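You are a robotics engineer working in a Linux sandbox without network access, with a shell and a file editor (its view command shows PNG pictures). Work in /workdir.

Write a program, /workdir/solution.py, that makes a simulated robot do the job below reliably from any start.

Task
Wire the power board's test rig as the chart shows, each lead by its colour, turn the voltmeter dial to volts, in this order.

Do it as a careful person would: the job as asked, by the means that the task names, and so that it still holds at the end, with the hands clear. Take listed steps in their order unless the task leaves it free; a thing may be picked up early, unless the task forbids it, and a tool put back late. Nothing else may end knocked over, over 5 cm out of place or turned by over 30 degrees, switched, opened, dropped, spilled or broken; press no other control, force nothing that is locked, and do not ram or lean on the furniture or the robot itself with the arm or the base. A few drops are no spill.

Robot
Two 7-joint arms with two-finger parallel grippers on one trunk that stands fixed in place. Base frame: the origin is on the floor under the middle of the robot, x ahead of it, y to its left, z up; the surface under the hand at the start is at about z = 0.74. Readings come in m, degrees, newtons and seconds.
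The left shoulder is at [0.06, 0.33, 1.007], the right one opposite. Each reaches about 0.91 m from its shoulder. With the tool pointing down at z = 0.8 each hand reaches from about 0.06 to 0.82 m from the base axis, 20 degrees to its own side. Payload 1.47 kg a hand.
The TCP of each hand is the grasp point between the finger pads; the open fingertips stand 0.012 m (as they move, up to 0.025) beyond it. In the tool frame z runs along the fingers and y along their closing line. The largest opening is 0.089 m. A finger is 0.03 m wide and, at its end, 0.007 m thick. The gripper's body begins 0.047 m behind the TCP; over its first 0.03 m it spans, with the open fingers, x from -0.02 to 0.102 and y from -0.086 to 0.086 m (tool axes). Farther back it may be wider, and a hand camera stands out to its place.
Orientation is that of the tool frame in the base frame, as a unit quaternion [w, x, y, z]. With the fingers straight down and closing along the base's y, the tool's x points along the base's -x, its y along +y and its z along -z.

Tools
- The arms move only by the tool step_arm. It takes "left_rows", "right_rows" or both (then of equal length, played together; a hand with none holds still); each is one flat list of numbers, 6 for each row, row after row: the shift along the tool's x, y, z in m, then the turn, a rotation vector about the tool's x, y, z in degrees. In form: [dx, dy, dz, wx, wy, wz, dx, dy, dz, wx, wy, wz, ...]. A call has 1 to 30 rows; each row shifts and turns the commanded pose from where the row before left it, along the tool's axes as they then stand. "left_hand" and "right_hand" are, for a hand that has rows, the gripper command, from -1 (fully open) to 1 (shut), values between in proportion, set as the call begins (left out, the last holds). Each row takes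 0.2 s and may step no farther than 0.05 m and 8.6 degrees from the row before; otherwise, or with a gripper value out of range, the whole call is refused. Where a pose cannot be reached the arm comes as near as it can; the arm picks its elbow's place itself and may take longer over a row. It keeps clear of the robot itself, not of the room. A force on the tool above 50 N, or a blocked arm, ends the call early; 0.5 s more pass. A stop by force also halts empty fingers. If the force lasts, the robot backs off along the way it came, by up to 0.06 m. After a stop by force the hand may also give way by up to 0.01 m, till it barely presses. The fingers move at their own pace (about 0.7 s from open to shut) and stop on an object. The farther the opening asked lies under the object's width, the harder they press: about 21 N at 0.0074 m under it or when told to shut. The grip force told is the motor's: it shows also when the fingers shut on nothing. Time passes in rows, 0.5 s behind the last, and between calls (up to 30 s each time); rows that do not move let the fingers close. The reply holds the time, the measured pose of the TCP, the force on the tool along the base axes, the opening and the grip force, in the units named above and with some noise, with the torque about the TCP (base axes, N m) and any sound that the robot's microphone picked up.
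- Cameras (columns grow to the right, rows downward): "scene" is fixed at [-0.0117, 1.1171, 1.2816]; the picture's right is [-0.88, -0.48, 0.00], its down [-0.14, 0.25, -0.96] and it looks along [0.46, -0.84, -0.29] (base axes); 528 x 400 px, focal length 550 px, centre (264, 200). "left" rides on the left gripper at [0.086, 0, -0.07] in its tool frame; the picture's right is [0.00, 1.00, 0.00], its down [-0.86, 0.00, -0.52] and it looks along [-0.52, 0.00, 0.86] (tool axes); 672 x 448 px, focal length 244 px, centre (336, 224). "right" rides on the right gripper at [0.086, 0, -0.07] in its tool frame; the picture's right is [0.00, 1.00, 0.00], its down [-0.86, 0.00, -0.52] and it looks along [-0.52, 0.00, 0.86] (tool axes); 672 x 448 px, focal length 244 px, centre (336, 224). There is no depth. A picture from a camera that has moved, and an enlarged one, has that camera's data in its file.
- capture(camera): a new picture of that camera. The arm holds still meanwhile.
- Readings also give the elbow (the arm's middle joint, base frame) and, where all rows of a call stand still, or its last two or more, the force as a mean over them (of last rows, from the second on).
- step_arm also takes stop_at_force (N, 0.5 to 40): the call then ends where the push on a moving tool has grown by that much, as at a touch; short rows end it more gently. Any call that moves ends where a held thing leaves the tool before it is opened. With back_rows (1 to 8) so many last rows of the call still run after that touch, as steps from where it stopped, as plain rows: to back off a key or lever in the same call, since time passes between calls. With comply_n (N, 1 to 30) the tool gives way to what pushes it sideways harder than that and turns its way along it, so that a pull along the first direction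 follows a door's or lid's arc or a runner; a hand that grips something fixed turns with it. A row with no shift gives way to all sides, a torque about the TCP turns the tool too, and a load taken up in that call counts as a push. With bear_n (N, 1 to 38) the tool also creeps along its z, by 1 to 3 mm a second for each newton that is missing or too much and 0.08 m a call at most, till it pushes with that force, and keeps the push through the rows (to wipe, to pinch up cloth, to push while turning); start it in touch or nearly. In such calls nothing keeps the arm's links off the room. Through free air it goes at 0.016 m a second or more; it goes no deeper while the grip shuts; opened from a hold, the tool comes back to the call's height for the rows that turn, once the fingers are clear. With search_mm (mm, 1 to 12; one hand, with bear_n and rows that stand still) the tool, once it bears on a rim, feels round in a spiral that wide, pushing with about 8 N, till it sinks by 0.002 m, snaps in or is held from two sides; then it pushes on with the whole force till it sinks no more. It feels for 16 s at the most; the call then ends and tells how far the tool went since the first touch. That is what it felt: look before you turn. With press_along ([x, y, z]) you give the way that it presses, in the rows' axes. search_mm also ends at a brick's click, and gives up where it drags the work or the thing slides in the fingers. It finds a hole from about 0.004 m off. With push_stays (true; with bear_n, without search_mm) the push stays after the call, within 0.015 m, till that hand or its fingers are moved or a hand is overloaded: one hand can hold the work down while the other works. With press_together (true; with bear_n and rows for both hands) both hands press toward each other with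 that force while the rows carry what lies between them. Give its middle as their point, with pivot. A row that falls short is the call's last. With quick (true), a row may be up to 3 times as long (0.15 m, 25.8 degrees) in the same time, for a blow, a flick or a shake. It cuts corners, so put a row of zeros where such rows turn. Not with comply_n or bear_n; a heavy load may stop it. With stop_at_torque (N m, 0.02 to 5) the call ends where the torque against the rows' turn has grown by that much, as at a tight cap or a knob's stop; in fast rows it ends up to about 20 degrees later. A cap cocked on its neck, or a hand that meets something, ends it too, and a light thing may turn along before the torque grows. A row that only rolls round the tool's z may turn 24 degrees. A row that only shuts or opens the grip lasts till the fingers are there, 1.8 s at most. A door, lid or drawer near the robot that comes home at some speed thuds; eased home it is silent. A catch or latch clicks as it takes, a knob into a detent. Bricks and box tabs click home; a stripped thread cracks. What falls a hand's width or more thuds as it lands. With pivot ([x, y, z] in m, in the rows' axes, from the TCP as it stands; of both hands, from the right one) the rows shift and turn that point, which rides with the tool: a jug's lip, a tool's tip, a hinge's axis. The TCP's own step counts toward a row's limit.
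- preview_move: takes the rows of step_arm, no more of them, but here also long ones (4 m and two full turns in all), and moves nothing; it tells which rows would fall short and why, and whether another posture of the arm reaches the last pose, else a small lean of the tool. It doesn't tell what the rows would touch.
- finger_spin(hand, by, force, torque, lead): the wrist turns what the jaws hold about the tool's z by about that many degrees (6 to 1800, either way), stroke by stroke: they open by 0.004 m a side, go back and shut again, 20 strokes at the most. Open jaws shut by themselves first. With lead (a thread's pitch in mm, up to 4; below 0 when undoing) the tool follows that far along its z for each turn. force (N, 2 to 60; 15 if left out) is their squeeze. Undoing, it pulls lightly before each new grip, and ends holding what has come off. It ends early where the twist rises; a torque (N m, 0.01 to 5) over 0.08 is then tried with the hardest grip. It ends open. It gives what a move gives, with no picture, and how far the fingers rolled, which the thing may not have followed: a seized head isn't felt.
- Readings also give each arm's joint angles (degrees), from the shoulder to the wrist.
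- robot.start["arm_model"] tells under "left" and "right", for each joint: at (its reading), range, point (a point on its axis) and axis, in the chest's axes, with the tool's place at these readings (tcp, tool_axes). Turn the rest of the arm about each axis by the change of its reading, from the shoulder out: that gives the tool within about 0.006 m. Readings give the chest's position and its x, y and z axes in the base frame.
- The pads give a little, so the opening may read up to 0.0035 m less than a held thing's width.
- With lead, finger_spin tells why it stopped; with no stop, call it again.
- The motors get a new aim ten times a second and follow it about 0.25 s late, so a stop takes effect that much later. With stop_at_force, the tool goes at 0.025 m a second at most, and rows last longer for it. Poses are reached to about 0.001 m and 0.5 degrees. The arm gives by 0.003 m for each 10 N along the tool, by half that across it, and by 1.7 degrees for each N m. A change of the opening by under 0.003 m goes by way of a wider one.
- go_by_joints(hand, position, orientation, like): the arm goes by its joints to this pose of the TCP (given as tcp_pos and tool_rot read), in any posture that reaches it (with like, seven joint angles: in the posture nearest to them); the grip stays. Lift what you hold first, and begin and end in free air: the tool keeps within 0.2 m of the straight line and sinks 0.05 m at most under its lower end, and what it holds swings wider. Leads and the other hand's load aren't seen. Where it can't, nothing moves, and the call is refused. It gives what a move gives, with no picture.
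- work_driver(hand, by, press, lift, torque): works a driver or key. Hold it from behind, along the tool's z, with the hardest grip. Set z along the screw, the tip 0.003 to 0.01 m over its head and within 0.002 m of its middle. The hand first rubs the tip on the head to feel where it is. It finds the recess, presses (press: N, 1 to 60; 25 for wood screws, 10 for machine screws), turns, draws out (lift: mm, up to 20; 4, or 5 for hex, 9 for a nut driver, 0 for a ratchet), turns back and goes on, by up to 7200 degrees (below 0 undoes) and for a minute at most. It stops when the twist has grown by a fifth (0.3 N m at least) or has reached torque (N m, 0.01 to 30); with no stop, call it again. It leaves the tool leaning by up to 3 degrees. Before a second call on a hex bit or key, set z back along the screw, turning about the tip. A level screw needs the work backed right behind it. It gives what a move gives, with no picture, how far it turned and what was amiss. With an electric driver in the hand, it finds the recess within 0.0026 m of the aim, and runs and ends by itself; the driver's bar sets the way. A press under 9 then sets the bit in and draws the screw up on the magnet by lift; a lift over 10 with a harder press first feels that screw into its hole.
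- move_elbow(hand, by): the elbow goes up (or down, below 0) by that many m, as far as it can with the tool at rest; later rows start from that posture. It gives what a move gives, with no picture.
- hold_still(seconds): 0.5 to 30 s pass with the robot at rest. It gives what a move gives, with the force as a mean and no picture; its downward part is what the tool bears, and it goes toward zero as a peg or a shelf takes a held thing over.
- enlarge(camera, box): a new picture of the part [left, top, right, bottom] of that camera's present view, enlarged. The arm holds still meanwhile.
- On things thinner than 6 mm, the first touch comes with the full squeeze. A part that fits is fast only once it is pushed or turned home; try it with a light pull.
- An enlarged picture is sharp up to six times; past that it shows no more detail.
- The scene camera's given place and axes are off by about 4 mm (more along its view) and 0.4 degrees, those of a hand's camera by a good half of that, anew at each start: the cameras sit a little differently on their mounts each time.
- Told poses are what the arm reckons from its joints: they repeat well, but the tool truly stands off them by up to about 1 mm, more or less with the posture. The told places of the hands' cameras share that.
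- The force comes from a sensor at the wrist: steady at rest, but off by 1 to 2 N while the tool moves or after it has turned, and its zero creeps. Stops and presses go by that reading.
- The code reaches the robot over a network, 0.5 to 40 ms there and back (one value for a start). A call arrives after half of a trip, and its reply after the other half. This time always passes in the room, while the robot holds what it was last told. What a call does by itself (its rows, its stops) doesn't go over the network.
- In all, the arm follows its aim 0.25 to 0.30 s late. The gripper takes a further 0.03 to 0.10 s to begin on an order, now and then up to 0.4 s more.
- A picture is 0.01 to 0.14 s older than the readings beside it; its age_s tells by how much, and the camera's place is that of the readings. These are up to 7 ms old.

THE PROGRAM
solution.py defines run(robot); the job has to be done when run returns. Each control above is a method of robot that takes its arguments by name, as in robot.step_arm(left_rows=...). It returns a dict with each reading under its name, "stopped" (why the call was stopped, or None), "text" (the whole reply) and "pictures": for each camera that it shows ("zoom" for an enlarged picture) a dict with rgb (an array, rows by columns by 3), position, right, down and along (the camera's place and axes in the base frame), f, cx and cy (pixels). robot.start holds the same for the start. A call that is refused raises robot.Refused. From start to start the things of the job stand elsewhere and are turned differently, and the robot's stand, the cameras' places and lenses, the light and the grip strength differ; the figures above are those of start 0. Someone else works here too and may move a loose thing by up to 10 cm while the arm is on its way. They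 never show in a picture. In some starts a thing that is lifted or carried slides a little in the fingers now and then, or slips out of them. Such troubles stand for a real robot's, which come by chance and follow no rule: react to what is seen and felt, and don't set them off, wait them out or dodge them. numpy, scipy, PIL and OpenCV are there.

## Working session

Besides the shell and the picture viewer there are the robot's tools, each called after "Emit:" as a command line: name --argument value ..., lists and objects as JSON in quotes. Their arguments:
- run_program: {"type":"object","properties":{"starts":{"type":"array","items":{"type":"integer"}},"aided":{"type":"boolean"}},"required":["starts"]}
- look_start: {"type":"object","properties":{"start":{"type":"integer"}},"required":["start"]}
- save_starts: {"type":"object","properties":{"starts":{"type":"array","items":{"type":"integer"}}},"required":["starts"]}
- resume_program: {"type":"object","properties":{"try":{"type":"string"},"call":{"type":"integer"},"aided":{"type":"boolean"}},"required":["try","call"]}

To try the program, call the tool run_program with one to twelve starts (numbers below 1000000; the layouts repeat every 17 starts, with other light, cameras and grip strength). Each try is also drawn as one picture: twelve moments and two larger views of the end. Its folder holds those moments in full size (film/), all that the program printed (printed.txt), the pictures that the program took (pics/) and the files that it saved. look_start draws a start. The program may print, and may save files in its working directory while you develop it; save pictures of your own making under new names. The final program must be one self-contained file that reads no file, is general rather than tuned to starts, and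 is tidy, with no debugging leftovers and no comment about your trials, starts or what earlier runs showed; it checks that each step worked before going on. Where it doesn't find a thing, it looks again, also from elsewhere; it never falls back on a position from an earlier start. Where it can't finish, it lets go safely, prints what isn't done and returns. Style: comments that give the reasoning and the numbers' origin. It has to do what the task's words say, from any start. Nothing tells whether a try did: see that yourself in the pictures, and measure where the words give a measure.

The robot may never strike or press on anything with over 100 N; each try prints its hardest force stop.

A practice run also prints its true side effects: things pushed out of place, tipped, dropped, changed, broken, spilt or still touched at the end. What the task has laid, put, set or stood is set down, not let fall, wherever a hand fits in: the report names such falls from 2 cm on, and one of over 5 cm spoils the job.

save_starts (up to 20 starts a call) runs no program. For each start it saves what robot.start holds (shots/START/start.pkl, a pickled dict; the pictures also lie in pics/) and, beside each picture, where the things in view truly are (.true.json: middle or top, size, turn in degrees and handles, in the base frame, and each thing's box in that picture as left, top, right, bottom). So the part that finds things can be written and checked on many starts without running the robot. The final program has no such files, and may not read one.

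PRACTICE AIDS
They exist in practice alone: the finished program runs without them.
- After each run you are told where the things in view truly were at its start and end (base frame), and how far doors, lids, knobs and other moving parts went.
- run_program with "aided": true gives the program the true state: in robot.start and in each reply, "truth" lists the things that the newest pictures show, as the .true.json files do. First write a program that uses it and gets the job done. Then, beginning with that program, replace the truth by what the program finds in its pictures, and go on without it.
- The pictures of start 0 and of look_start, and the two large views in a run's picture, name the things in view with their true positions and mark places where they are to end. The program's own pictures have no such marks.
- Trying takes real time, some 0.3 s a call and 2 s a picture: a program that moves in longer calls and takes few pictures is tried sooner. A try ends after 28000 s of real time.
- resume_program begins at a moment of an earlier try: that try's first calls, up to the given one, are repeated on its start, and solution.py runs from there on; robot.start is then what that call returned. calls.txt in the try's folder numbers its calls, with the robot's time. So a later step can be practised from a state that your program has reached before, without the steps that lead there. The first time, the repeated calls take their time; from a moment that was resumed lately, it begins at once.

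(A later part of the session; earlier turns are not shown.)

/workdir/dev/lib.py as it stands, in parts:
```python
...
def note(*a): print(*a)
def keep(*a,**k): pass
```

Emit:
run_program --starts '[85,86,104,88,106,90,92,93,95,96,98,101]'

```text
start 85: the program ran to its end; ended at 883 s after 415 calls; force stops 0; side effects: none; picture: runs/034_start85/film.png
truly, at the start (base frame, m): red test lead middle [0.414, 0.193, 0.743]; red test plug middle [0.544, 0.2, 0.746], turned 81.0 degrees; red test plug middle [0.535, 0.145, 0.746], turned 81.0 degrees; yellow test lead middle [0.39, 0.316, 0.743]; yellow test plug middle [0.52, 0.319, 0.746], turned 79.0 degrees; yellow test plug middle [0.51, 0.264, 0.746], turned 79.0 degrees; blue test lead middle [0.37, -0.143, 0.743]; blue test plug middle [0.499, -0.117, 0.746], turned 93.0 degrees; blue test plug middle [0.496, -0.173, 0.746], turned 90.0 degrees; green test lead middle [0.331, -0.107, 0.744]; green test plug middle [0.432, -0.024, 0.746], turned 123.0 degrees; green test plug middle [0.434, -0.038, 0.746], turned 128.0 degrees; black test lead middle [0.404, -0.258, 0.743]; black test plug middle [0.527, -0.302, 0.746], turned 58.0 degrees; black test plug middle [0.498, -0.35, 0.746], turned 58.0 degrees; voltmeter dial middle [0.635, -0.285, 0.848], turned to 0.0 degrees (shut 0.0, open 120.0)
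truly, at the end (base frame, m): red test lead middle [0.48, 0.314, 0.767]; red test plug middle [0.583, 0.376, 0.782], turned 90.0 degrees; red test plug middle [0.583, 0.241, 0.782], turned 90.0 degrees; yellow test lead middle [0.48, 0.213, 0.759]; yellow test plug middle [0.583, 0.324, 0.782], turned 90.0 degrees; yellow test plug middle [0.583, 0.067, 0.782], turned 90.0 degrees; blue test lead middle [0.492, 0.105, 0.764]; blue test plug middle [0.583, 0.195, 0.782], turned 90.0 degrees; blue test plug middle [0.583, 0.021, 0.782], turned 90.0 degrees; green test lead middle [0.512, -0.196, 0.765]; green test plug middle [0.583, -0.071, 0.782], turned 90.0 degrees; green test plug middle [0.583, -0.208, 0.782], turned 90.0 degrees; black test lead middle [0.489, -0.202, 0.759]; black test plug middle [0.583, -0.26, 0.782], turned 90.0 degrees; black test plug middle [0.583, -0.117, 0.782], turned 90.0 degrees; voltmeter dial middle [0.635, -0.285, 0.848], turned to 60.6 degrees (shut 0.0, open 120.0)
truly, parts that move: voltmeter dial turns from 0 (shut) to 120 (open) degrees: 0 at the start, 0 to 60.6 on the way, 60.6 at the end
All five leads are wired as the chart shows, and the dial is at VOLTS.

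start 86: the program ran to its end; ended at 1024 s after 472 calls; force stops 0; side effects: none; picture: runs/034_start86/film.png
truly, at the start (base frame, m): red test lead middle [0.419, 0.19, 0.743]; red test plug middle [0.548, 0.209, 0.746], turned 86.0 degrees; red test plug middle [0.544, 0.153, 0.746], turned 86.0 degrees; yellow test lead middle [0.327, 0.258, 0.741]; yellow test plug middle [0.447, 0.309, 0.746], turned 101.0 degrees; yellow test plug middle [0.458, 0.254, 0.746], turned 101.0 degrees; blue test lead middle [0.405, -0.123, 0.745]; blue test plug middle [0.534, -0.135, 0.746], turned 72.0 degrees; blue test plug middle [0.517, -0.197, 0.746], turned 69.0 degrees; green test lead middle [0.396, 0.03, 0.743]; green test plug middle [0.517, -0.017, 0.746], turned 56.0 degrees; green test plug middle [0.486, -0.064, 0.746], turned 56.0 degrees; black test lead middle [0.481, -0.172, 0.744]; black test plug middle [0.596, -0.23, 0.746], turned 53.0 degrees; black test plug middle [0.563, -0.276, 0.746], turned 54.0 degrees; voltmeter dial middle [0.685, -0.285, 0.848], turned to 0.0 degrees (shut 0.0, open 120.0)
truly, at the end (base frame, m): red test lead middle [0.525, 0.304, 0.76]; red test plug middle [0.633, 0.241, 0.782], turned 90.0 degrees; red test plug middle [0.633, 0.376, 0.782], turned 90.0 degrees; yellow test lead middle [0.551, 0.195, 0.765]; yellow test plug middle [0.633, 0.067, 0.782], turned 90.0 degrees; yellow test plug middle [0.633, 0.324, 0.782], turned 90.0 degrees; blue test lead middle [0.526, 0.111, 0.773]; blue test plug middle [0.633, 0.021, 0.782], turned 90.0 degrees; blue test plug middle [0.633, 0.195, 0.782], turned 90.0 degrees; green test lead middle [0.511, -0.141, 0.76]; green test plug middle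 [0.633, -0.071, 0.782], turned 90.0 degrees; green test plug middle [0.633, -0.208, 0.782], turned 90.0 degrees; black test lead middle [0.533, -0.205, 0.766]; black test plug middle [0.633, -0.117, 0.782], turned -90.0 degrees; black test plug middle [0.633, -0.26, 0.782], turned -90.0 degrees; voltmeter dial middle [0.685, -0.285, 0.848], turned to 59.6 degrees (shut 0.0, open 120.0)
truly, parts that move: voltmeter dial turns from 0 (shut) to 120 (open) degrees: 0 at the start, 0 to 59.6 on the way, 59.6 at the end
All five leads are wired as the chart shows, and the dial is at VOLTS.

start 104: the program ran to its end; ended at 1112 s after 493 calls; force stops 0; side effects: none; picture: runs/034_start104/film.png
truly, at the start (base frame, m): red test lead middle [0.33, 0.173, 0.743]; red test plug middle [0.463, 0.183, 0.746], turned 83.0 degrees; red test plug middle [0.448, 0.131, 0.746], turned 85.0 degrees; yellow test lead middle [0.295, 0.355, 0.743]; yellow test plug middle [0.424, 0.333, 0.746], turned 68.0 degrees; yellow test plug middle [0.403, 0.281, 0.746], turned 68.0 degrees; blue test lead middle [0.399, -0.089, 0.743]; blue test plug middle [0.522, -0.135, 0.746], turned 57.0 degrees; blue test plug middle [0.492, -0.182, 0.746], turned 57.0 degrees; green test lead middle [0.385, 0.077, 0.744]; green test plug middle [0.505, 0.026, 0.746], turned 54.0 degrees; green test plug middle [0.473, -0.02, 0.746], turned 54.0 degrees; black test lead middle [0.277, -0.212, 0.743]; black test plug middle [0.39, -0.149, 0.746], turned 107.0 degrees; black test plug middle [0.407, -0.202, 0.746], turned 107.0 degrees; voltmeter dial middle [0.585, -0.285, 0.848], turned to 0.0 degrees (shut 0.0, open 120.0)
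truly, at the end (base frame, m): red test lead middle [0.439, 0.269, 0.764]; red test plug middle [0.533, 0.241, 0.782], turned 90.0 degrees; red test plug middle [0.533, 0.376, 0.782], turned 90.0 degrees; yellow test lead middle [0.426, 0.198, 0.76]; yellow test plug middle [0.533, 0.324, 0.782], turned 90.0 degrees; yellow test plug middle [0.533, 0.067, 0.782], turned 90.0 degrees; blue test lead middle [0.453, 0.149, 0.771]; blue test plug middle [0.533, 0.195, 0.782], turned 90.0 degrees; blue test plug middle [0.533, 0.021, 0.782], turned 90.0 degrees; green test lead middle [0.508, -0.112, 0.764]; green test plug middle [0.533, -0.071, 0.782], turned -90.0 degrees; green test plug middle [0.533, -0.208, 0.782], turned 90.0 degrees; black test lead middle [0.417, -0.168, 0.757]; black test plug middle [0.533, -0.117, 0.782], turned 90.0 degrees; black test plug middle [0.533, -0.26, 0.782], turned 90.0 degrees; voltmeter dial middle [0.585, -0.285, 0.848], turned to 60.0 degrees (shut 0.0, open 120.0)
truly, parts that move: voltmeter dial turns from 0 (shut) to 120 (open) degrees: 0 at the start, 0 to 60 on the way, 60 at the end
All five leads are wired as the chart shows, and the dial is at VOLTS.

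start 88: the program ran to its end; ended at 927 s after 436 calls; force stops 0; side effects: none; picture: runs/034_start88/film.png
truly, at the start (base frame, m): red test lead middle [0.451, 0.237, 0.743]; red test plug middle [0.582, 0.233, 0.746], turned 82.0 degrees; red test plug middle [0.567, 0.181, 0.746], turned 78.0 degrees; yellow test lead middle [0.441, 0.298, 0.744]; yellow test plug middle [0.565, 0.362, 0.746], turned 116.0 degrees; yellow test plug middle [0.56, 0.299, 0.746], turned 109.0 degrees; blue test lead middle [0.443, -0.05, 0.744]; blue test plug middle [0.57, -0.018, 0.746], turned 93.0 degrees; blue test plug middle [0.572, -0.074, 0.746], turned 87.0 degrees; green test lead middle [0.526, -0.083, 0.744]; green test plug middle [0.638, -0.018, 0.746], turned 108.0 degrees; green test plug middle [0.657, -0.071, 0.746], turned 110.0 degrees; black test lead middle [0.445, -0.116, 0.743]; black test plug middle [0.567, -0.167, 0.746], turned 57.0 degrees; black test plug middle [0.532, -0.21, 0.746], turned 57.0 degrees; voltmeter dial middle [0.735, -0.235, 0.848], turned to 0.0 degrees (shut 0.0, open 120.0)
truly, at the end (base frame, m): red test lead middle [0.594, 0.397, 0.762]; red test plug middle [0.683, 0.426, 0.782], turned 90.0 degrees; red test plug middle [0.683, 0.291, 0.782], turned 90.0 degrees; yellow test lead middle [0.595, 0.278, 0.759]; yellow test plug middle [0.683, 0.374, 0.782], turned 90.0 degrees; yellow test plug middle [0.683, 0.117, 0.782], turned 90.0 degrees; blue test lead middle [0.611, 0.206, 0.771]; blue test plug middle [0.683, 0.245, 0.782], turned 90.0 degrees; blue test plug middle [0.683, 0.071, 0.782], turned 90.0 degrees; green test lead middle [0.575, -0.087, 0.761]; green test plug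 middle [0.683, -0.158, 0.782], turned 90.0 degrees; green test plug middle [0.683, -0.021, 0.782], turned 91.0 degrees; black test lead middle [0.576, -0.132, 0.763]; black test plug middle [0.683, -0.21, 0.782], turned 90.0 degrees; black test plug middle [0.683, -0.067, 0.782], turned 90.0 degrees; voltmeter dial middle [0.735, -0.235, 0.848], turned to 59.6 degrees (shut 0.0, open 120.0)
truly, parts that move: voltmeter dial turns from 0 (shut) to 120 (open) degrees: 0 at the start, 0 to 59.6 on the way, 59.6 at the end
All five leads are wired as the chart shows, and the dial is at VOLTS.

start 106: the program ran to its end; ended at 1004 s after 453 calls; force stops 0; side effects: none; picture: runs/034_start106/film.png
truly, at the start (base frame, m): red test lead middle [0.337, 0.085, 0.743]; red test plug middle [0.457, 0.139, 0.746], turned 102.0 degrees; red test plug middle [0.467, 0.083, 0.746], turned 99.0 degrees; yellow test lead middle [0.315, 0.359, 0.743]; yellow test plug middle [0.445, 0.346, 0.746], turned 72.0 degrees; yellow test plug middle [0.428, 0.292, 0.746], turned 72.0 degrees; blue test lead middle [0.336, -0.231, 0.743]; blue test plug middle [0.429, -0.139, 0.746], turned 122.0 degrees; blue test plug middle [0.459, -0.187, 0.746], turned 120.0 degrees; green test lead middle [0.34, 0.005, 0.743]; green test plug middle [0.471, -0.002, 0.746], turned 78.0 degrees; green test plug middle [0.455, -0.056, 0.746], turned 76.0 degrees; black test lead middle [0.368, -0.241, 0.745]; black test plug middle [0.488, -0.294, 0.746], turned 54.0 degrees; black test plug middle [0.454, -0.339, 0.746], turned 53.0 degrees; voltmeter dial middle [0.585, -0.285, 0.848], turned to 0.0 degrees (shut 0.0, open 120.0)
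truly, at the end (base frame, m): red test lead middle [0.443, 0.264, 0.762]; red test plug middle [0.533, 0.376, 0.782], turned 90.0 degrees; red test plug middle [0.533, 0.241, 0.782], turned 90.0 degrees; yellow test lead middle [0.426, 0.2, 0.758]; yellow test plug middle [0.533, 0.324, 0.782], turned 90.0 degrees; yellow test plug middle [0.533, 0.067, 0.782], turned 90.0 degrees; blue test lead middle [0.465, 0.051, 0.77]; blue test plug middle [0.533, 0.021, 0.782], turned 90.0 degrees; blue test plug middle [0.533, 0.195, 0.782], turned 90.0 degrees; green test lead middle [0.425, -0.144, 0.764]; green test plug middle [0.533, -0.208, 0.782], turned -90.0 degrees; green test plug middle [0.533, -0.071, 0.782], turned 89.0 degrees; black test lead middle [0.486, -0.121, 0.763]; black test plug middle [0.533, -0.26, 0.782], turned 90.0 degrees; black test plug middle [0.533, -0.117, 0.782], turned 90.0 degrees; voltmeter dial middle [0.585, -0.285, 0.848], turned to 59.7 degrees (shut 0.0, open 120.0)
truly, parts that move: voltmeter dial turns from 0 (shut) to 120 (open) degrees: 0 at the start, 0 to 59.7 on the way, 59.7 at the end
All five leads are wired as the chart shows, and the dial is at VOLTS.

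start 90: the program ran to its end; ended at 1029 s after 454 calls; force stops 0; side effects: none; picture: runs/034_start90/film.png
truly, at the start (base frame, m): red test lead middle [0.519, 0.141, 0.743]; red test plug middle [0.644, 0.178, 0.746], turned 94.0 degrees; red test plug middle [0.648, 0.121, 0.746], turned 94.0 degrees; yellow test lead middle [0.408, 0.246, 0.742]; yellow test plug middle [0.53, 0.292, 0.746], turned 98.0 degrees; yellow test plug middle [0.538, 0.237, 0.746], turned 98.0 degrees; blue test lead middle [0.511, -0.185, 0.743]; blue test plug middle [0.64, -0.162, 0.746], turned 88.0 degrees; blue test plug middle [0.637, -0.218, 0.746], turned 88.0 degrees; green test lead middle [0.474, -0.041, 0.743]; green test plug middle [0.58, 0.035, 0.746], turned 114.0 degrees; green test plug middle [0.602, -0.016, 0.746], turned 114.0 degrees; black test lead middle [0.474, -0.351, 0.743]; black test plug middle [0.591, -0.292, 0.746], turned 104.0 degrees; black test plug middle [0.605, -0.347, 0.746], turned 104.0 degrees; voltmeter dial middle [0.735, -0.285, 0.848], turned to 0.0 degrees (shut 0.0, open 120.0)
truly, at the end (base frame, m): red test lead middle [0.577, 0.3, 0.762]; red test plug middle [0.683, 0.241, 0.782], turned 90.0 degrees; red test plug middle [0.683, 0.376, 0.782], turned 90.0 degrees; yellow test lead middle [0.576, 0.206, 0.762]; yellow test plug middle [0.683, 0.324, 0.782], turned 90.0 degrees; yellow test plug middle [0.683, 0.067, 0.782], turned 90.0 degrees; blue test lead middle [0.601, 0.128, 0.765]; blue test plug middle [0.683, 0.021, 0.782], turned 90.0 degrees; blue test plug middle [0.683, 0.195, 0.782], turned 90.0 degrees; green test lead middle [0.591, -0.18, 0.771]; green test plug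 middle [0.683, -0.071, 0.782], turned 90.0 degrees; green test plug middle [0.683, -0.208, 0.782], turned 90.0 degrees; black test lead middle [0.581, -0.2, 0.765]; black test plug middle [0.683, -0.26, 0.782], turned 90.0 degrees; black test plug middle [0.683, -0.117, 0.782], turned 90.0 degrees; voltmeter dial middle [0.735, -0.285, 0.848], turned to 59.7 degrees (shut 0.0, open 120.0)
truly, parts that move: voltmeter dial turns from 0 (shut) to 120 (open) degrees: 0 at the start, 0 to 59.7 on the way, 59.7 at the end
All five leads are wired as the chart shows, and the dial is at VOLTS.

start 92: the program ran to its end; ended at 1029 s after 461 calls; force stops 0; side effects: none; picture: runs/034_start92/film.png
truly, at the start (base frame, m): red test lead middle [0.327, 0.087, 0.742]; red test plug middle [0.457, 0.102, 0.746], turned 84.0 degrees; red test plug middle [0.451, 0.047, 0.746], turned 84.0 degrees; yellow test lead middle [0.404, 0.24, 0.743]; yellow test plug middle [0.528, 0.282, 0.746], turned 96.0 degrees; yellow test plug middle [0.534, 0.226, 0.746], turned 96.0 degrees; blue test lead middle [0.423, -0.186, 0.743]; blue test plug middle [0.538, -0.123, 0.746], turned 106.0 degrees; blue test plug middle [0.553, -0.177, 0.746], turned 106.0 degrees; green test lead middle [0.438, -0.044, 0.743]; green test plug middle [0.558, 0.008, 0.746], turned 101.0 degrees; green test plug middle [0.569, -0.048, 0.746], turned 101.0 degrees; black test lead middle [0.444, -0.36, 0.743]; black test plug middle [0.574, -0.37, 0.746], turned 73.0 degrees; black test plug middle [0.558, -0.424, 0.746], turned 73.0 degrees; voltmeter dial middle [0.685, -0.335, 0.848], turned to 0.0 degrees (shut 0.0, open 120.0)
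truly, at the end (base frame, m): red test lead middle [0.51, 0.261, 0.76]; red test plug middle [0.633, 0.326, 0.782], turned 90.0 degrees; red test plug middle [0.633, 0.191, 0.782], turned 90.0 degrees; yellow test lead middle [0.53, 0.15, 0.765]; yellow test plug middle [0.633, 0.017, 0.782], turned 90.0 degrees; yellow test plug middle [0.633, 0.274, 0.782], turned -91.0 degrees; blue test lead middle [0.535, 0.028, 0.776]; blue test plug middle [0.633, -0.029, 0.782], turned 90.0 degrees; blue test plug middle [0.633, 0.145, 0.782], turned 90.0 degrees; green test lead middle [0.51, -0.189, 0.76]; green test plug middle [0.633, -0.121, 0.782], turned 90.0 degrees; green test plug middle [0.633, -0.258, 0.782], turned 90.0 degrees; black test lead middle [0.525, -0.239, 0.76]; black test plug middle [0.633, -0.31, 0.782], turned 90.0 degrees; black test plug middle [0.633, -0.167, 0.782], turned 90.0 degrees; voltmeter dial middle [0.685, -0.335, 0.848], turned to 60.2 degrees (shut 0.0, open 120.0)
truly, parts that move: voltmeter dial turns from 0 (shut) to 120 (open) degrees: 0 at the start, 0 to 60.2 on the way, 60.2 at the end
All five leads are wired as the chart shows, and the dial is at VOLTS.

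start 93: the program ran to its end; ended at 1093 s after 513 calls; force stops 0; side effects: none; picture: runs/034_start93/film.png
truly, at the start (base frame, m): red test lead middle [0.321, 0.085, 0.743]; red test plug middle [0.449, 0.061, 0.746], turned 67.0 degrees; red test plug middle [0.427, 0.009, 0.746], turned 67.0 degrees; yellow test lead middle [0.285, 0.187, 0.742]; yellow test plug middle [0.412, 0.219, 0.746], turned 92.0 degrees; yellow test plug middle [0.414, 0.163, 0.746], turned 92.0 degrees; blue test lead middle [0.398, -0.315, 0.743]; blue test plug middle [0.51, -0.254, 0.746], turned 103.0 degrees; blue test plug middle [0.531, -0.305, 0.746], turned 105.0 degrees; green test lead middle [0.405, -0.058, 0.743]; green test plug middle [0.532, -0.087, 0.746], turned 65.0 degrees; green test plug middle [0.508, -0.138, 0.746], turned 65.0 degrees; black test lead middle [0.414, -0.355, 0.745]; black test plug middle [0.542, -0.383, 0.746], turned 71.0 degrees; black test plug middle [0.518, -0.431, 0.746], turned 70.0 degrees; voltmeter dial middle [0.635, -0.385, 0.848], turned to 0.0 degrees (shut 0.0, open 120.0)
truly, at the end (base frame, m): red test lead middle [0.475, 0.209, 0.761]; red test plug middle [0.583, 0.141, 0.782], turned 90.0 degrees; red test plug middle [0.583, 0.276, 0.782], turned 90.0 degrees; yellow test lead middle [0.475, 0.095, 0.761]; yellow test plug middle [0.583, 0.224, 0.782], turned 90.0 degrees; yellow test plug middle [0.583, -0.033, 0.782], turned 90.0 degrees; blue test lead middle [0.48, 0.008, 0.762]; blue test plug middle [0.583, -0.079, 0.782], turned 90.0 degrees; blue test plug middle [0.583, 0.095, 0.782], turned 90.0 degrees; green test lead middle [0.474, -0.23, 0.761]; green test plug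 middle [0.583, -0.308, 0.782], turned 90.0 degrees; green test plug middle [0.583, -0.171, 0.782], turned 90.0 degrees; black test lead middle [0.476, -0.288, 0.76]; black test plug middle [0.583, -0.36, 0.782], turned 90.0 degrees; black test plug middle [0.583, -0.217, 0.782], turned 90.0 degrees; voltmeter dial middle [0.635, -0.385, 0.848], turned to 60.0 degrees (shut 0.0, open 120.0)
truly, parts that move: voltmeter dial turns from 0 (shut) to 120 (open) degrees: 0 at the start, 0 to 60 on the way, 60 at the end
All five leads are wired as the chart shows, and the dial is at VOLTS.

start 95: the program ran to its end; ended at 1026 s after 466 calls; force stops 0; side effects: none; picture: runs/034_start95/film.png
truly, at the start (base frame, m): red test lead middle [0.482, 0.274, 0.743]; red test plug middle [0.613, 0.28, 0.746], turned 80.0 degrees; red test plug middle [0.603, 0.225, 0.746], turned 80.0 degrees; yellow test lead middle [0.389, 0.291, 0.742]; yellow test plug middle [0.482, 0.383, 0.746], turned 122.0 degrees; yellow test plug middle [0.511, 0.335, 0.746], turned 121.0 degrees; blue test lead middle [0.512, 0.035, 0.743]; blue test plug middle [0.644, 0.02, 0.746], turned 72.0 degrees; blue test plug middle [0.621, -0.031, 0.746], turned 77.0 degrees; green test lead middle [0.503, 0.068, 0.745]; green test plug middle [0.615, 0.135, 0.746], turned 113.0 degrees; green test plug middle [0.63, 0.088, 0.746], turned 105.0 degrees; black test lead middle [0.489, -0.268, 0.743]; black test plug middle [0.577, -0.171, 0.746], turned 126.0 degrees; black test plug middle [0.61, -0.217, 0.746], turned 126.0 degrees; voltmeter dial middle [0.735, -0.185, 0.848], turned to 0.0 degrees (shut 0.0, open 120.0)
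truly, at the end (base frame, m): red test lead middle [0.574, 0.4, 0.761]; red test plug middle [0.683, 0.341, 0.782], turned 90.0 degrees; red test plug middle [0.683, 0.476, 0.782], turned 90.0 degrees; yellow test lead middle [0.575, 0.296, 0.763]; yellow test plug middle [0.683, 0.424, 0.782], turned 90.0 degrees; yellow test plug middle [0.683, 0.167, 0.782], turned 90.0 degrees; blue test lead middle [0.564, 0.211, 0.759]; blue test plug middle [0.683, 0.295, 0.782], turned 90.0 degrees; blue test plug middle [0.683, 0.121, 0.782], turned 90.0 degrees; green test lead middle [0.602, 0.004, 0.767]; green test plug middle [0.683, -0.108, 0.782], turned -90.0 degrees; green test plug middle [0.683, 0.029, 0.782], turned -90.0 degrees; black test lead middle [0.561, -0.086, 0.761]; black test plug middle [0.683, -0.017, 0.782], turned 90.0 degrees; black test plug middle [0.683, -0.16, 0.782], turned 90.0 degrees; voltmeter dial middle [0.735, -0.185, 0.848], turned to 59.3 degrees (shut 0.0, open 120.0)
truly, parts that move: voltmeter dial turns from 0 (shut) to 120 (open) degrees: 0 at the start, 0 to 59.3 on the way, 59.3 at the end
All five leads are wired as the chart shows, and the dial is at VOLTS.

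start 96: the program ran to its end; ended at 1125 s after 521 calls; force stops 0; side effects: none; picture: runs/034_start96/film.png
truly, at the start (base frame, m): red test lead middle [0.369, -0.074, 0.743]; red test plug middle [0.468, 0.011, 0.746], turned 118.0 degrees; red test plug middle [0.494, -0.039, 0.746], turned 118.0 degrees; yellow test lead middle [0.413, 0.041, 0.743]; yellow test plug middle [0.527, 0.104, 0.746], turned 106.0 degrees; yellow test plug middle [0.543, 0.05, 0.746], turned 106.0 degrees; blue test lead middle [0.442, -0.217, 0.743]; blue test plug middle [0.566, -0.166, 0.746], turned 105.0 degrees; blue test plug middle [0.565, -0.208, 0.746], turned 108.0 degrees; green test lead middle [0.452, -0.087, 0.743]; green test plug middle [0.575, -0.045, 0.746], turned 97.0 degrees; green test plug middle [0.582, -0.101, 0.746], turned 97.0 degrees; black test lead middle [0.45, -0.296, 0.743]; black test plug middle [0.578, -0.258, 0.746], turned 101.0 degrees; black test plug middle [0.575, -0.318, 0.746], turned 94.0 degrees; voltmeter dial middle [0.685, -0.385, 0.848], turned to 0.0 degrees (shut 0.0, open 120.0)
truly, at the end (base frame, m): red test lead middle [0.524, 0.198, 0.77]; red test plug middle [0.633, 0.141, 0.782], turned -88.0 degrees; red test plug middle [0.633, 0.276, 0.782], turned 90.0 degrees; yellow test lead middle [0.548, 0.096, 0.763]; yellow test plug middle [0.633, -0.033, 0.782], turned 89.0 degrees; yellow test plug middle [0.633, 0.224, 0.782], turned 90.0 degrees; blue test lead middle [0.513, 0.011, 0.761]; blue test plug middle [0.633, 0.095, 0.782], turned 90.0 degrees; blue test plug middle [0.633, -0.079, 0.782], turned 90.0 degrees; green test lead middle [0.511, -0.236, 0.76]; green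 test plug middle [0.633, -0.171, 0.782], turned 90.0 degrees; green test plug middle [0.633, -0.308, 0.782], turned 90.0 degrees; black test lead middle [0.511, -0.293, 0.76]; black test plug middle [0.633, -0.217, 0.782], turned 90.0 degrees; black test plug middle [0.633, -0.36, 0.782], turned 90.0 degrees; voltmeter dial middle [0.685, -0.385, 0.848], turned to 59.2 degrees (shut 0.0, open 120.0)
truly, parts that move: voltmeter dial turns from 0 (shut) to 120 (open) degrees: 0 at the start, 0 to 59.2 on the way, 59.2 at the end
All five leads are wired as the chart shows, and the dial is at VOLTS.

start 98: the program ran to its end; ended at 1072 s after 493 calls; force stops 0; side effects: none; picture: runs/034_start98/film.png
truly, at the start (base frame, m): red test lead middle [0.521, 0.013, 0.743]; red test plug middle [0.612, 0.107, 0.746], turned 125.0 degrees; red test plug middle [0.642, 0.06, 0.746], turned 123.0 degrees; yellow test lead middle [0.468, 0.186, 0.743]; yellow test plug middle [0.595, 0.218, 0.746], turned 92.0 degrees; yellow test plug middle [0.597, 0.162, 0.746], turned 92.0 degrees; blue test lead middle [0.51, -0.154, 0.743]; blue test plug middle [0.631, -0.169, 0.746], turned 67.0 degrees; blue test plug middle [0.626, -0.231, 0.746], turned 67.0 degrees; green test lead middle [0.487, -0.071, 0.743]; green test plug middle [0.608, -0.023, 0.746], turned 103.0 degrees; green test plug middle [0.618, -0.08, 0.746], turned 100.0 degrees; black test lead middle [0.496, -0.413, 0.743]; black test plug middle [0.627, -0.42, 0.746], turned 75.0 degrees; black test plug middle [0.612, -0.474, 0.746], turned 75.0 degrees; voltmeter dial middle [0.735, -0.385, 0.848], turned to 0.0 degrees (shut 0.0, open 120.0)
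truly, at the end (base frame, m): red test lead middle [0.561, 0.203, 0.76]; red test plug middle [0.683, 0.276, 0.782], turned 90.0 degrees; red test plug middle [0.683, 0.141, 0.782], turned 90.0 degrees; yellow test lead middle [0.578, 0.095, 0.761]; yellow test plug middle [0.683, 0.224, 0.782], turned 90.0 degrees; yellow test plug middle [0.683, -0.033, 0.782], turned 90.0 degrees; blue test lead middle [0.584, 0.012, 0.764]; blue test plug middle [0.683, -0.079, 0.782], turned 90.0 degrees; blue test plug middle [0.683, 0.095, 0.782], turned 90.0 degrees; green test lead middle [0.561, -0.244, 0.76]; green test plug middle [0.683, -0.171, 0.782], turned 90.0 degrees; green test plug middle [0.683, -0.308, 0.782], turned 90.0 degrees; black test lead middle [0.574, -0.291, 0.762]; black test plug middle [0.683, -0.36, 0.782], turned 90.0 degrees; black test plug middle [0.683, -0.217, 0.782], turned 90.0 degrees; voltmeter dial middle [0.735, -0.385, 0.848], turned to 59.9 degrees (shut 0.0, open 120.0)
truly, parts that move: voltmeter dial turns from 0 (shut) to 120 (open) degrees: 0 at the start, 0 to 59.9 on the way, 59.9 at the end
All five leads are wired as the chart shows, and the dial is at VOLTS.

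start 101: the program ran to its end; ended at 982 s after 453 calls; force stops 0; side effects: none; picture: runs/034_start101/film.png
truly, at the start (base frame, m): red test lead middle [0.396, 0.169, 0.743]; red test plug middle [0.526, 0.162, 0.746], turned 75.0 degrees; red test plug middle [0.511, 0.108, 0.746], turned 75.0 degrees; yellow test lead middle [0.488, 0.319, 0.743]; yellow test plug middle [0.615, 0.349, 0.746], turned 91.0 degrees; yellow test plug middle [0.616, 0.293, 0.746], turned 91.0 degrees; blue test lead middle [0.507, -0.18, 0.743]; blue test plug middle [0.588, -0.078, 0.746], turned 127.0 degrees; blue test plug middle [0.624, -0.121, 0.746], turned 130.0 degrees; green test lead middle [0.461, 0.1, 0.743]; green test plug middle [0.591, 0.096, 0.746], turned 75.0 degrees; green test plug middle [0.577, 0.042, 0.746], turned 74.0 degrees; black test lead middle [0.454, -0.208, 0.745]; black test plug middle [0.585, -0.225, 0.746], turned 71.0 degrees; black test plug middle [0.564, -0.277, 0.746], turned 75.0 degrees; voltmeter dial middle [0.685, -0.285, 0.848], turned to 0.0 degrees (shut 0.0, open 120.0)
truly, at the end (base frame, m): red test lead middle [0.51, 0.31, 0.76]; red test plug middle [0.633, 0.376, 0.782], turned 90.0 degrees; red test plug middle [0.633, 0.241, 0.782], turned 90.0 degrees; yellow test lead middle [0.525, 0.197, 0.76]; yellow test plug middle [0.633, 0.324, 0.782], turned 90.0 degrees; yellow test plug middle [0.633, 0.067, 0.782], turned 90.0 degrees; blue test lead middle [0.562, 0.051, 0.77]; blue test plug middle [0.633, 0.021, 0.782], turned 90.0 degrees; blue test plug middle [0.633, 0.195, 0.782], turned 90.0 degrees; green test lead middle [0.541, -0.097, 0.763]; green test plug middle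 [0.633, -0.071, 0.782], turned 90.0 degrees; green test plug middle [0.633, -0.208, 0.782], turned 90.0 degrees; black test lead middle [0.569, -0.125, 0.77]; black test plug middle [0.633, -0.26, 0.782], turned 90.0 degrees; black test plug middle [0.633, -0.117, 0.782], turned 90.0 degrees; voltmeter dial middle [0.685, -0.285, 0.848], turned to 59.0 degrees (shut 0.0, open 120.0)
truly, parts that move: voltmeter dial turns from 0 (shut) to 120 (open) degrees: 0 at the start, 0 to 59 on the way, 59 at the end
All five leads are wired as the chart shows, and the dial is at VOLTS.
```

View /workdir/runs/034_start106/film.png

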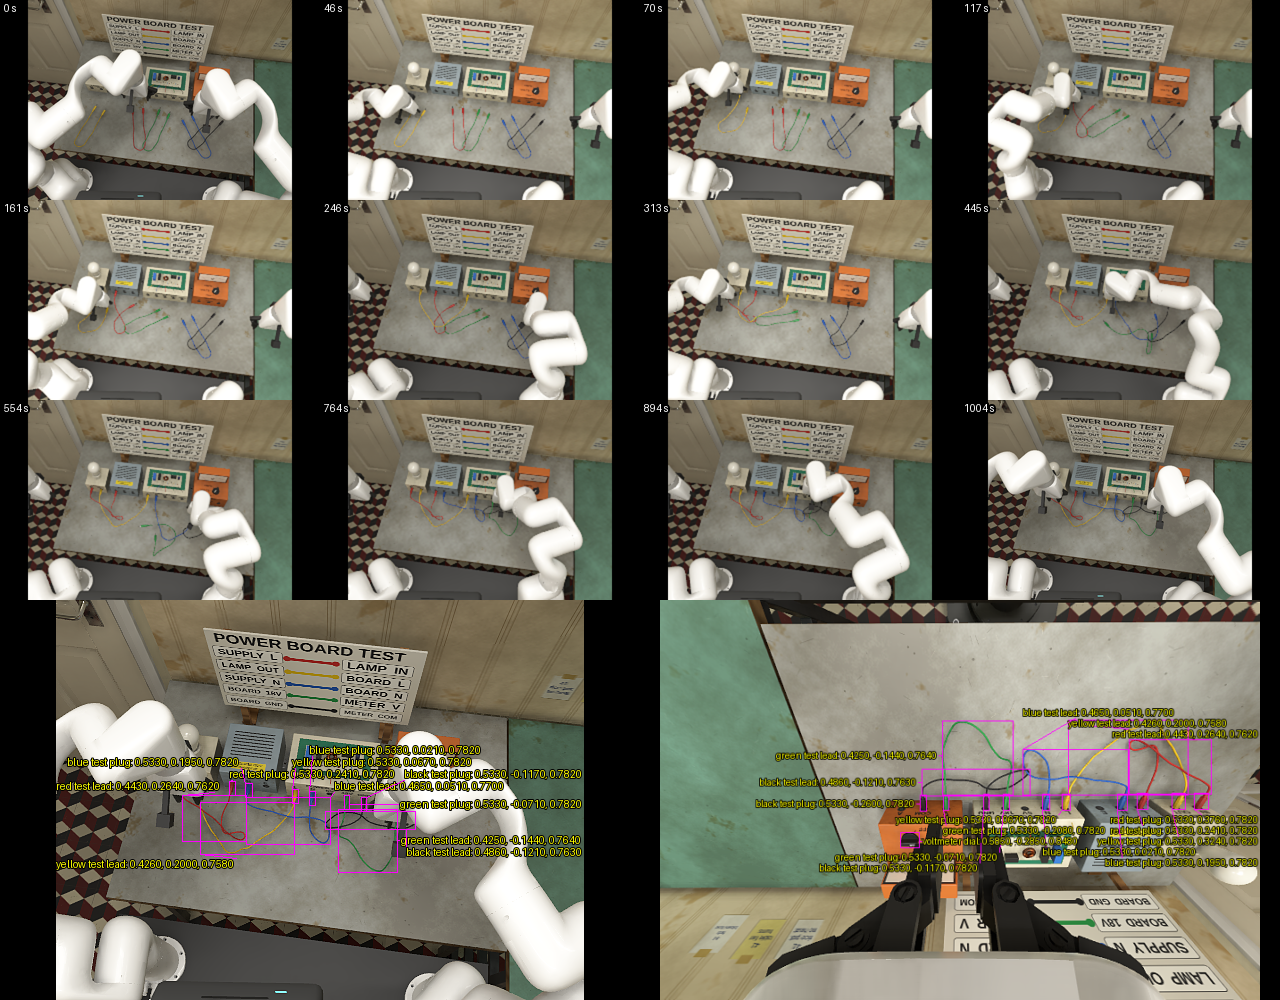

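```bash
cd /workdir && md5sum solution.py runs/034_start106/solution.py && grep -c "DBG\|pickle\|open(\|note(\|keep(" solution.py; for r in runs/034_*; do echo -n "${r#runs/034_start}:$(grep -c preview_move $r/calls.txt) "; done
```

```text
6253cf729309fea93f5a4558744bf372  solution.py
6253cf729309fea93f5a4558744bf372  runs/034_start106/solution.py
0
101:12 104:15 106:13 85:11 86:13 88:11 90:12 92:12 93:17 95:13 96:16 98:14 
```

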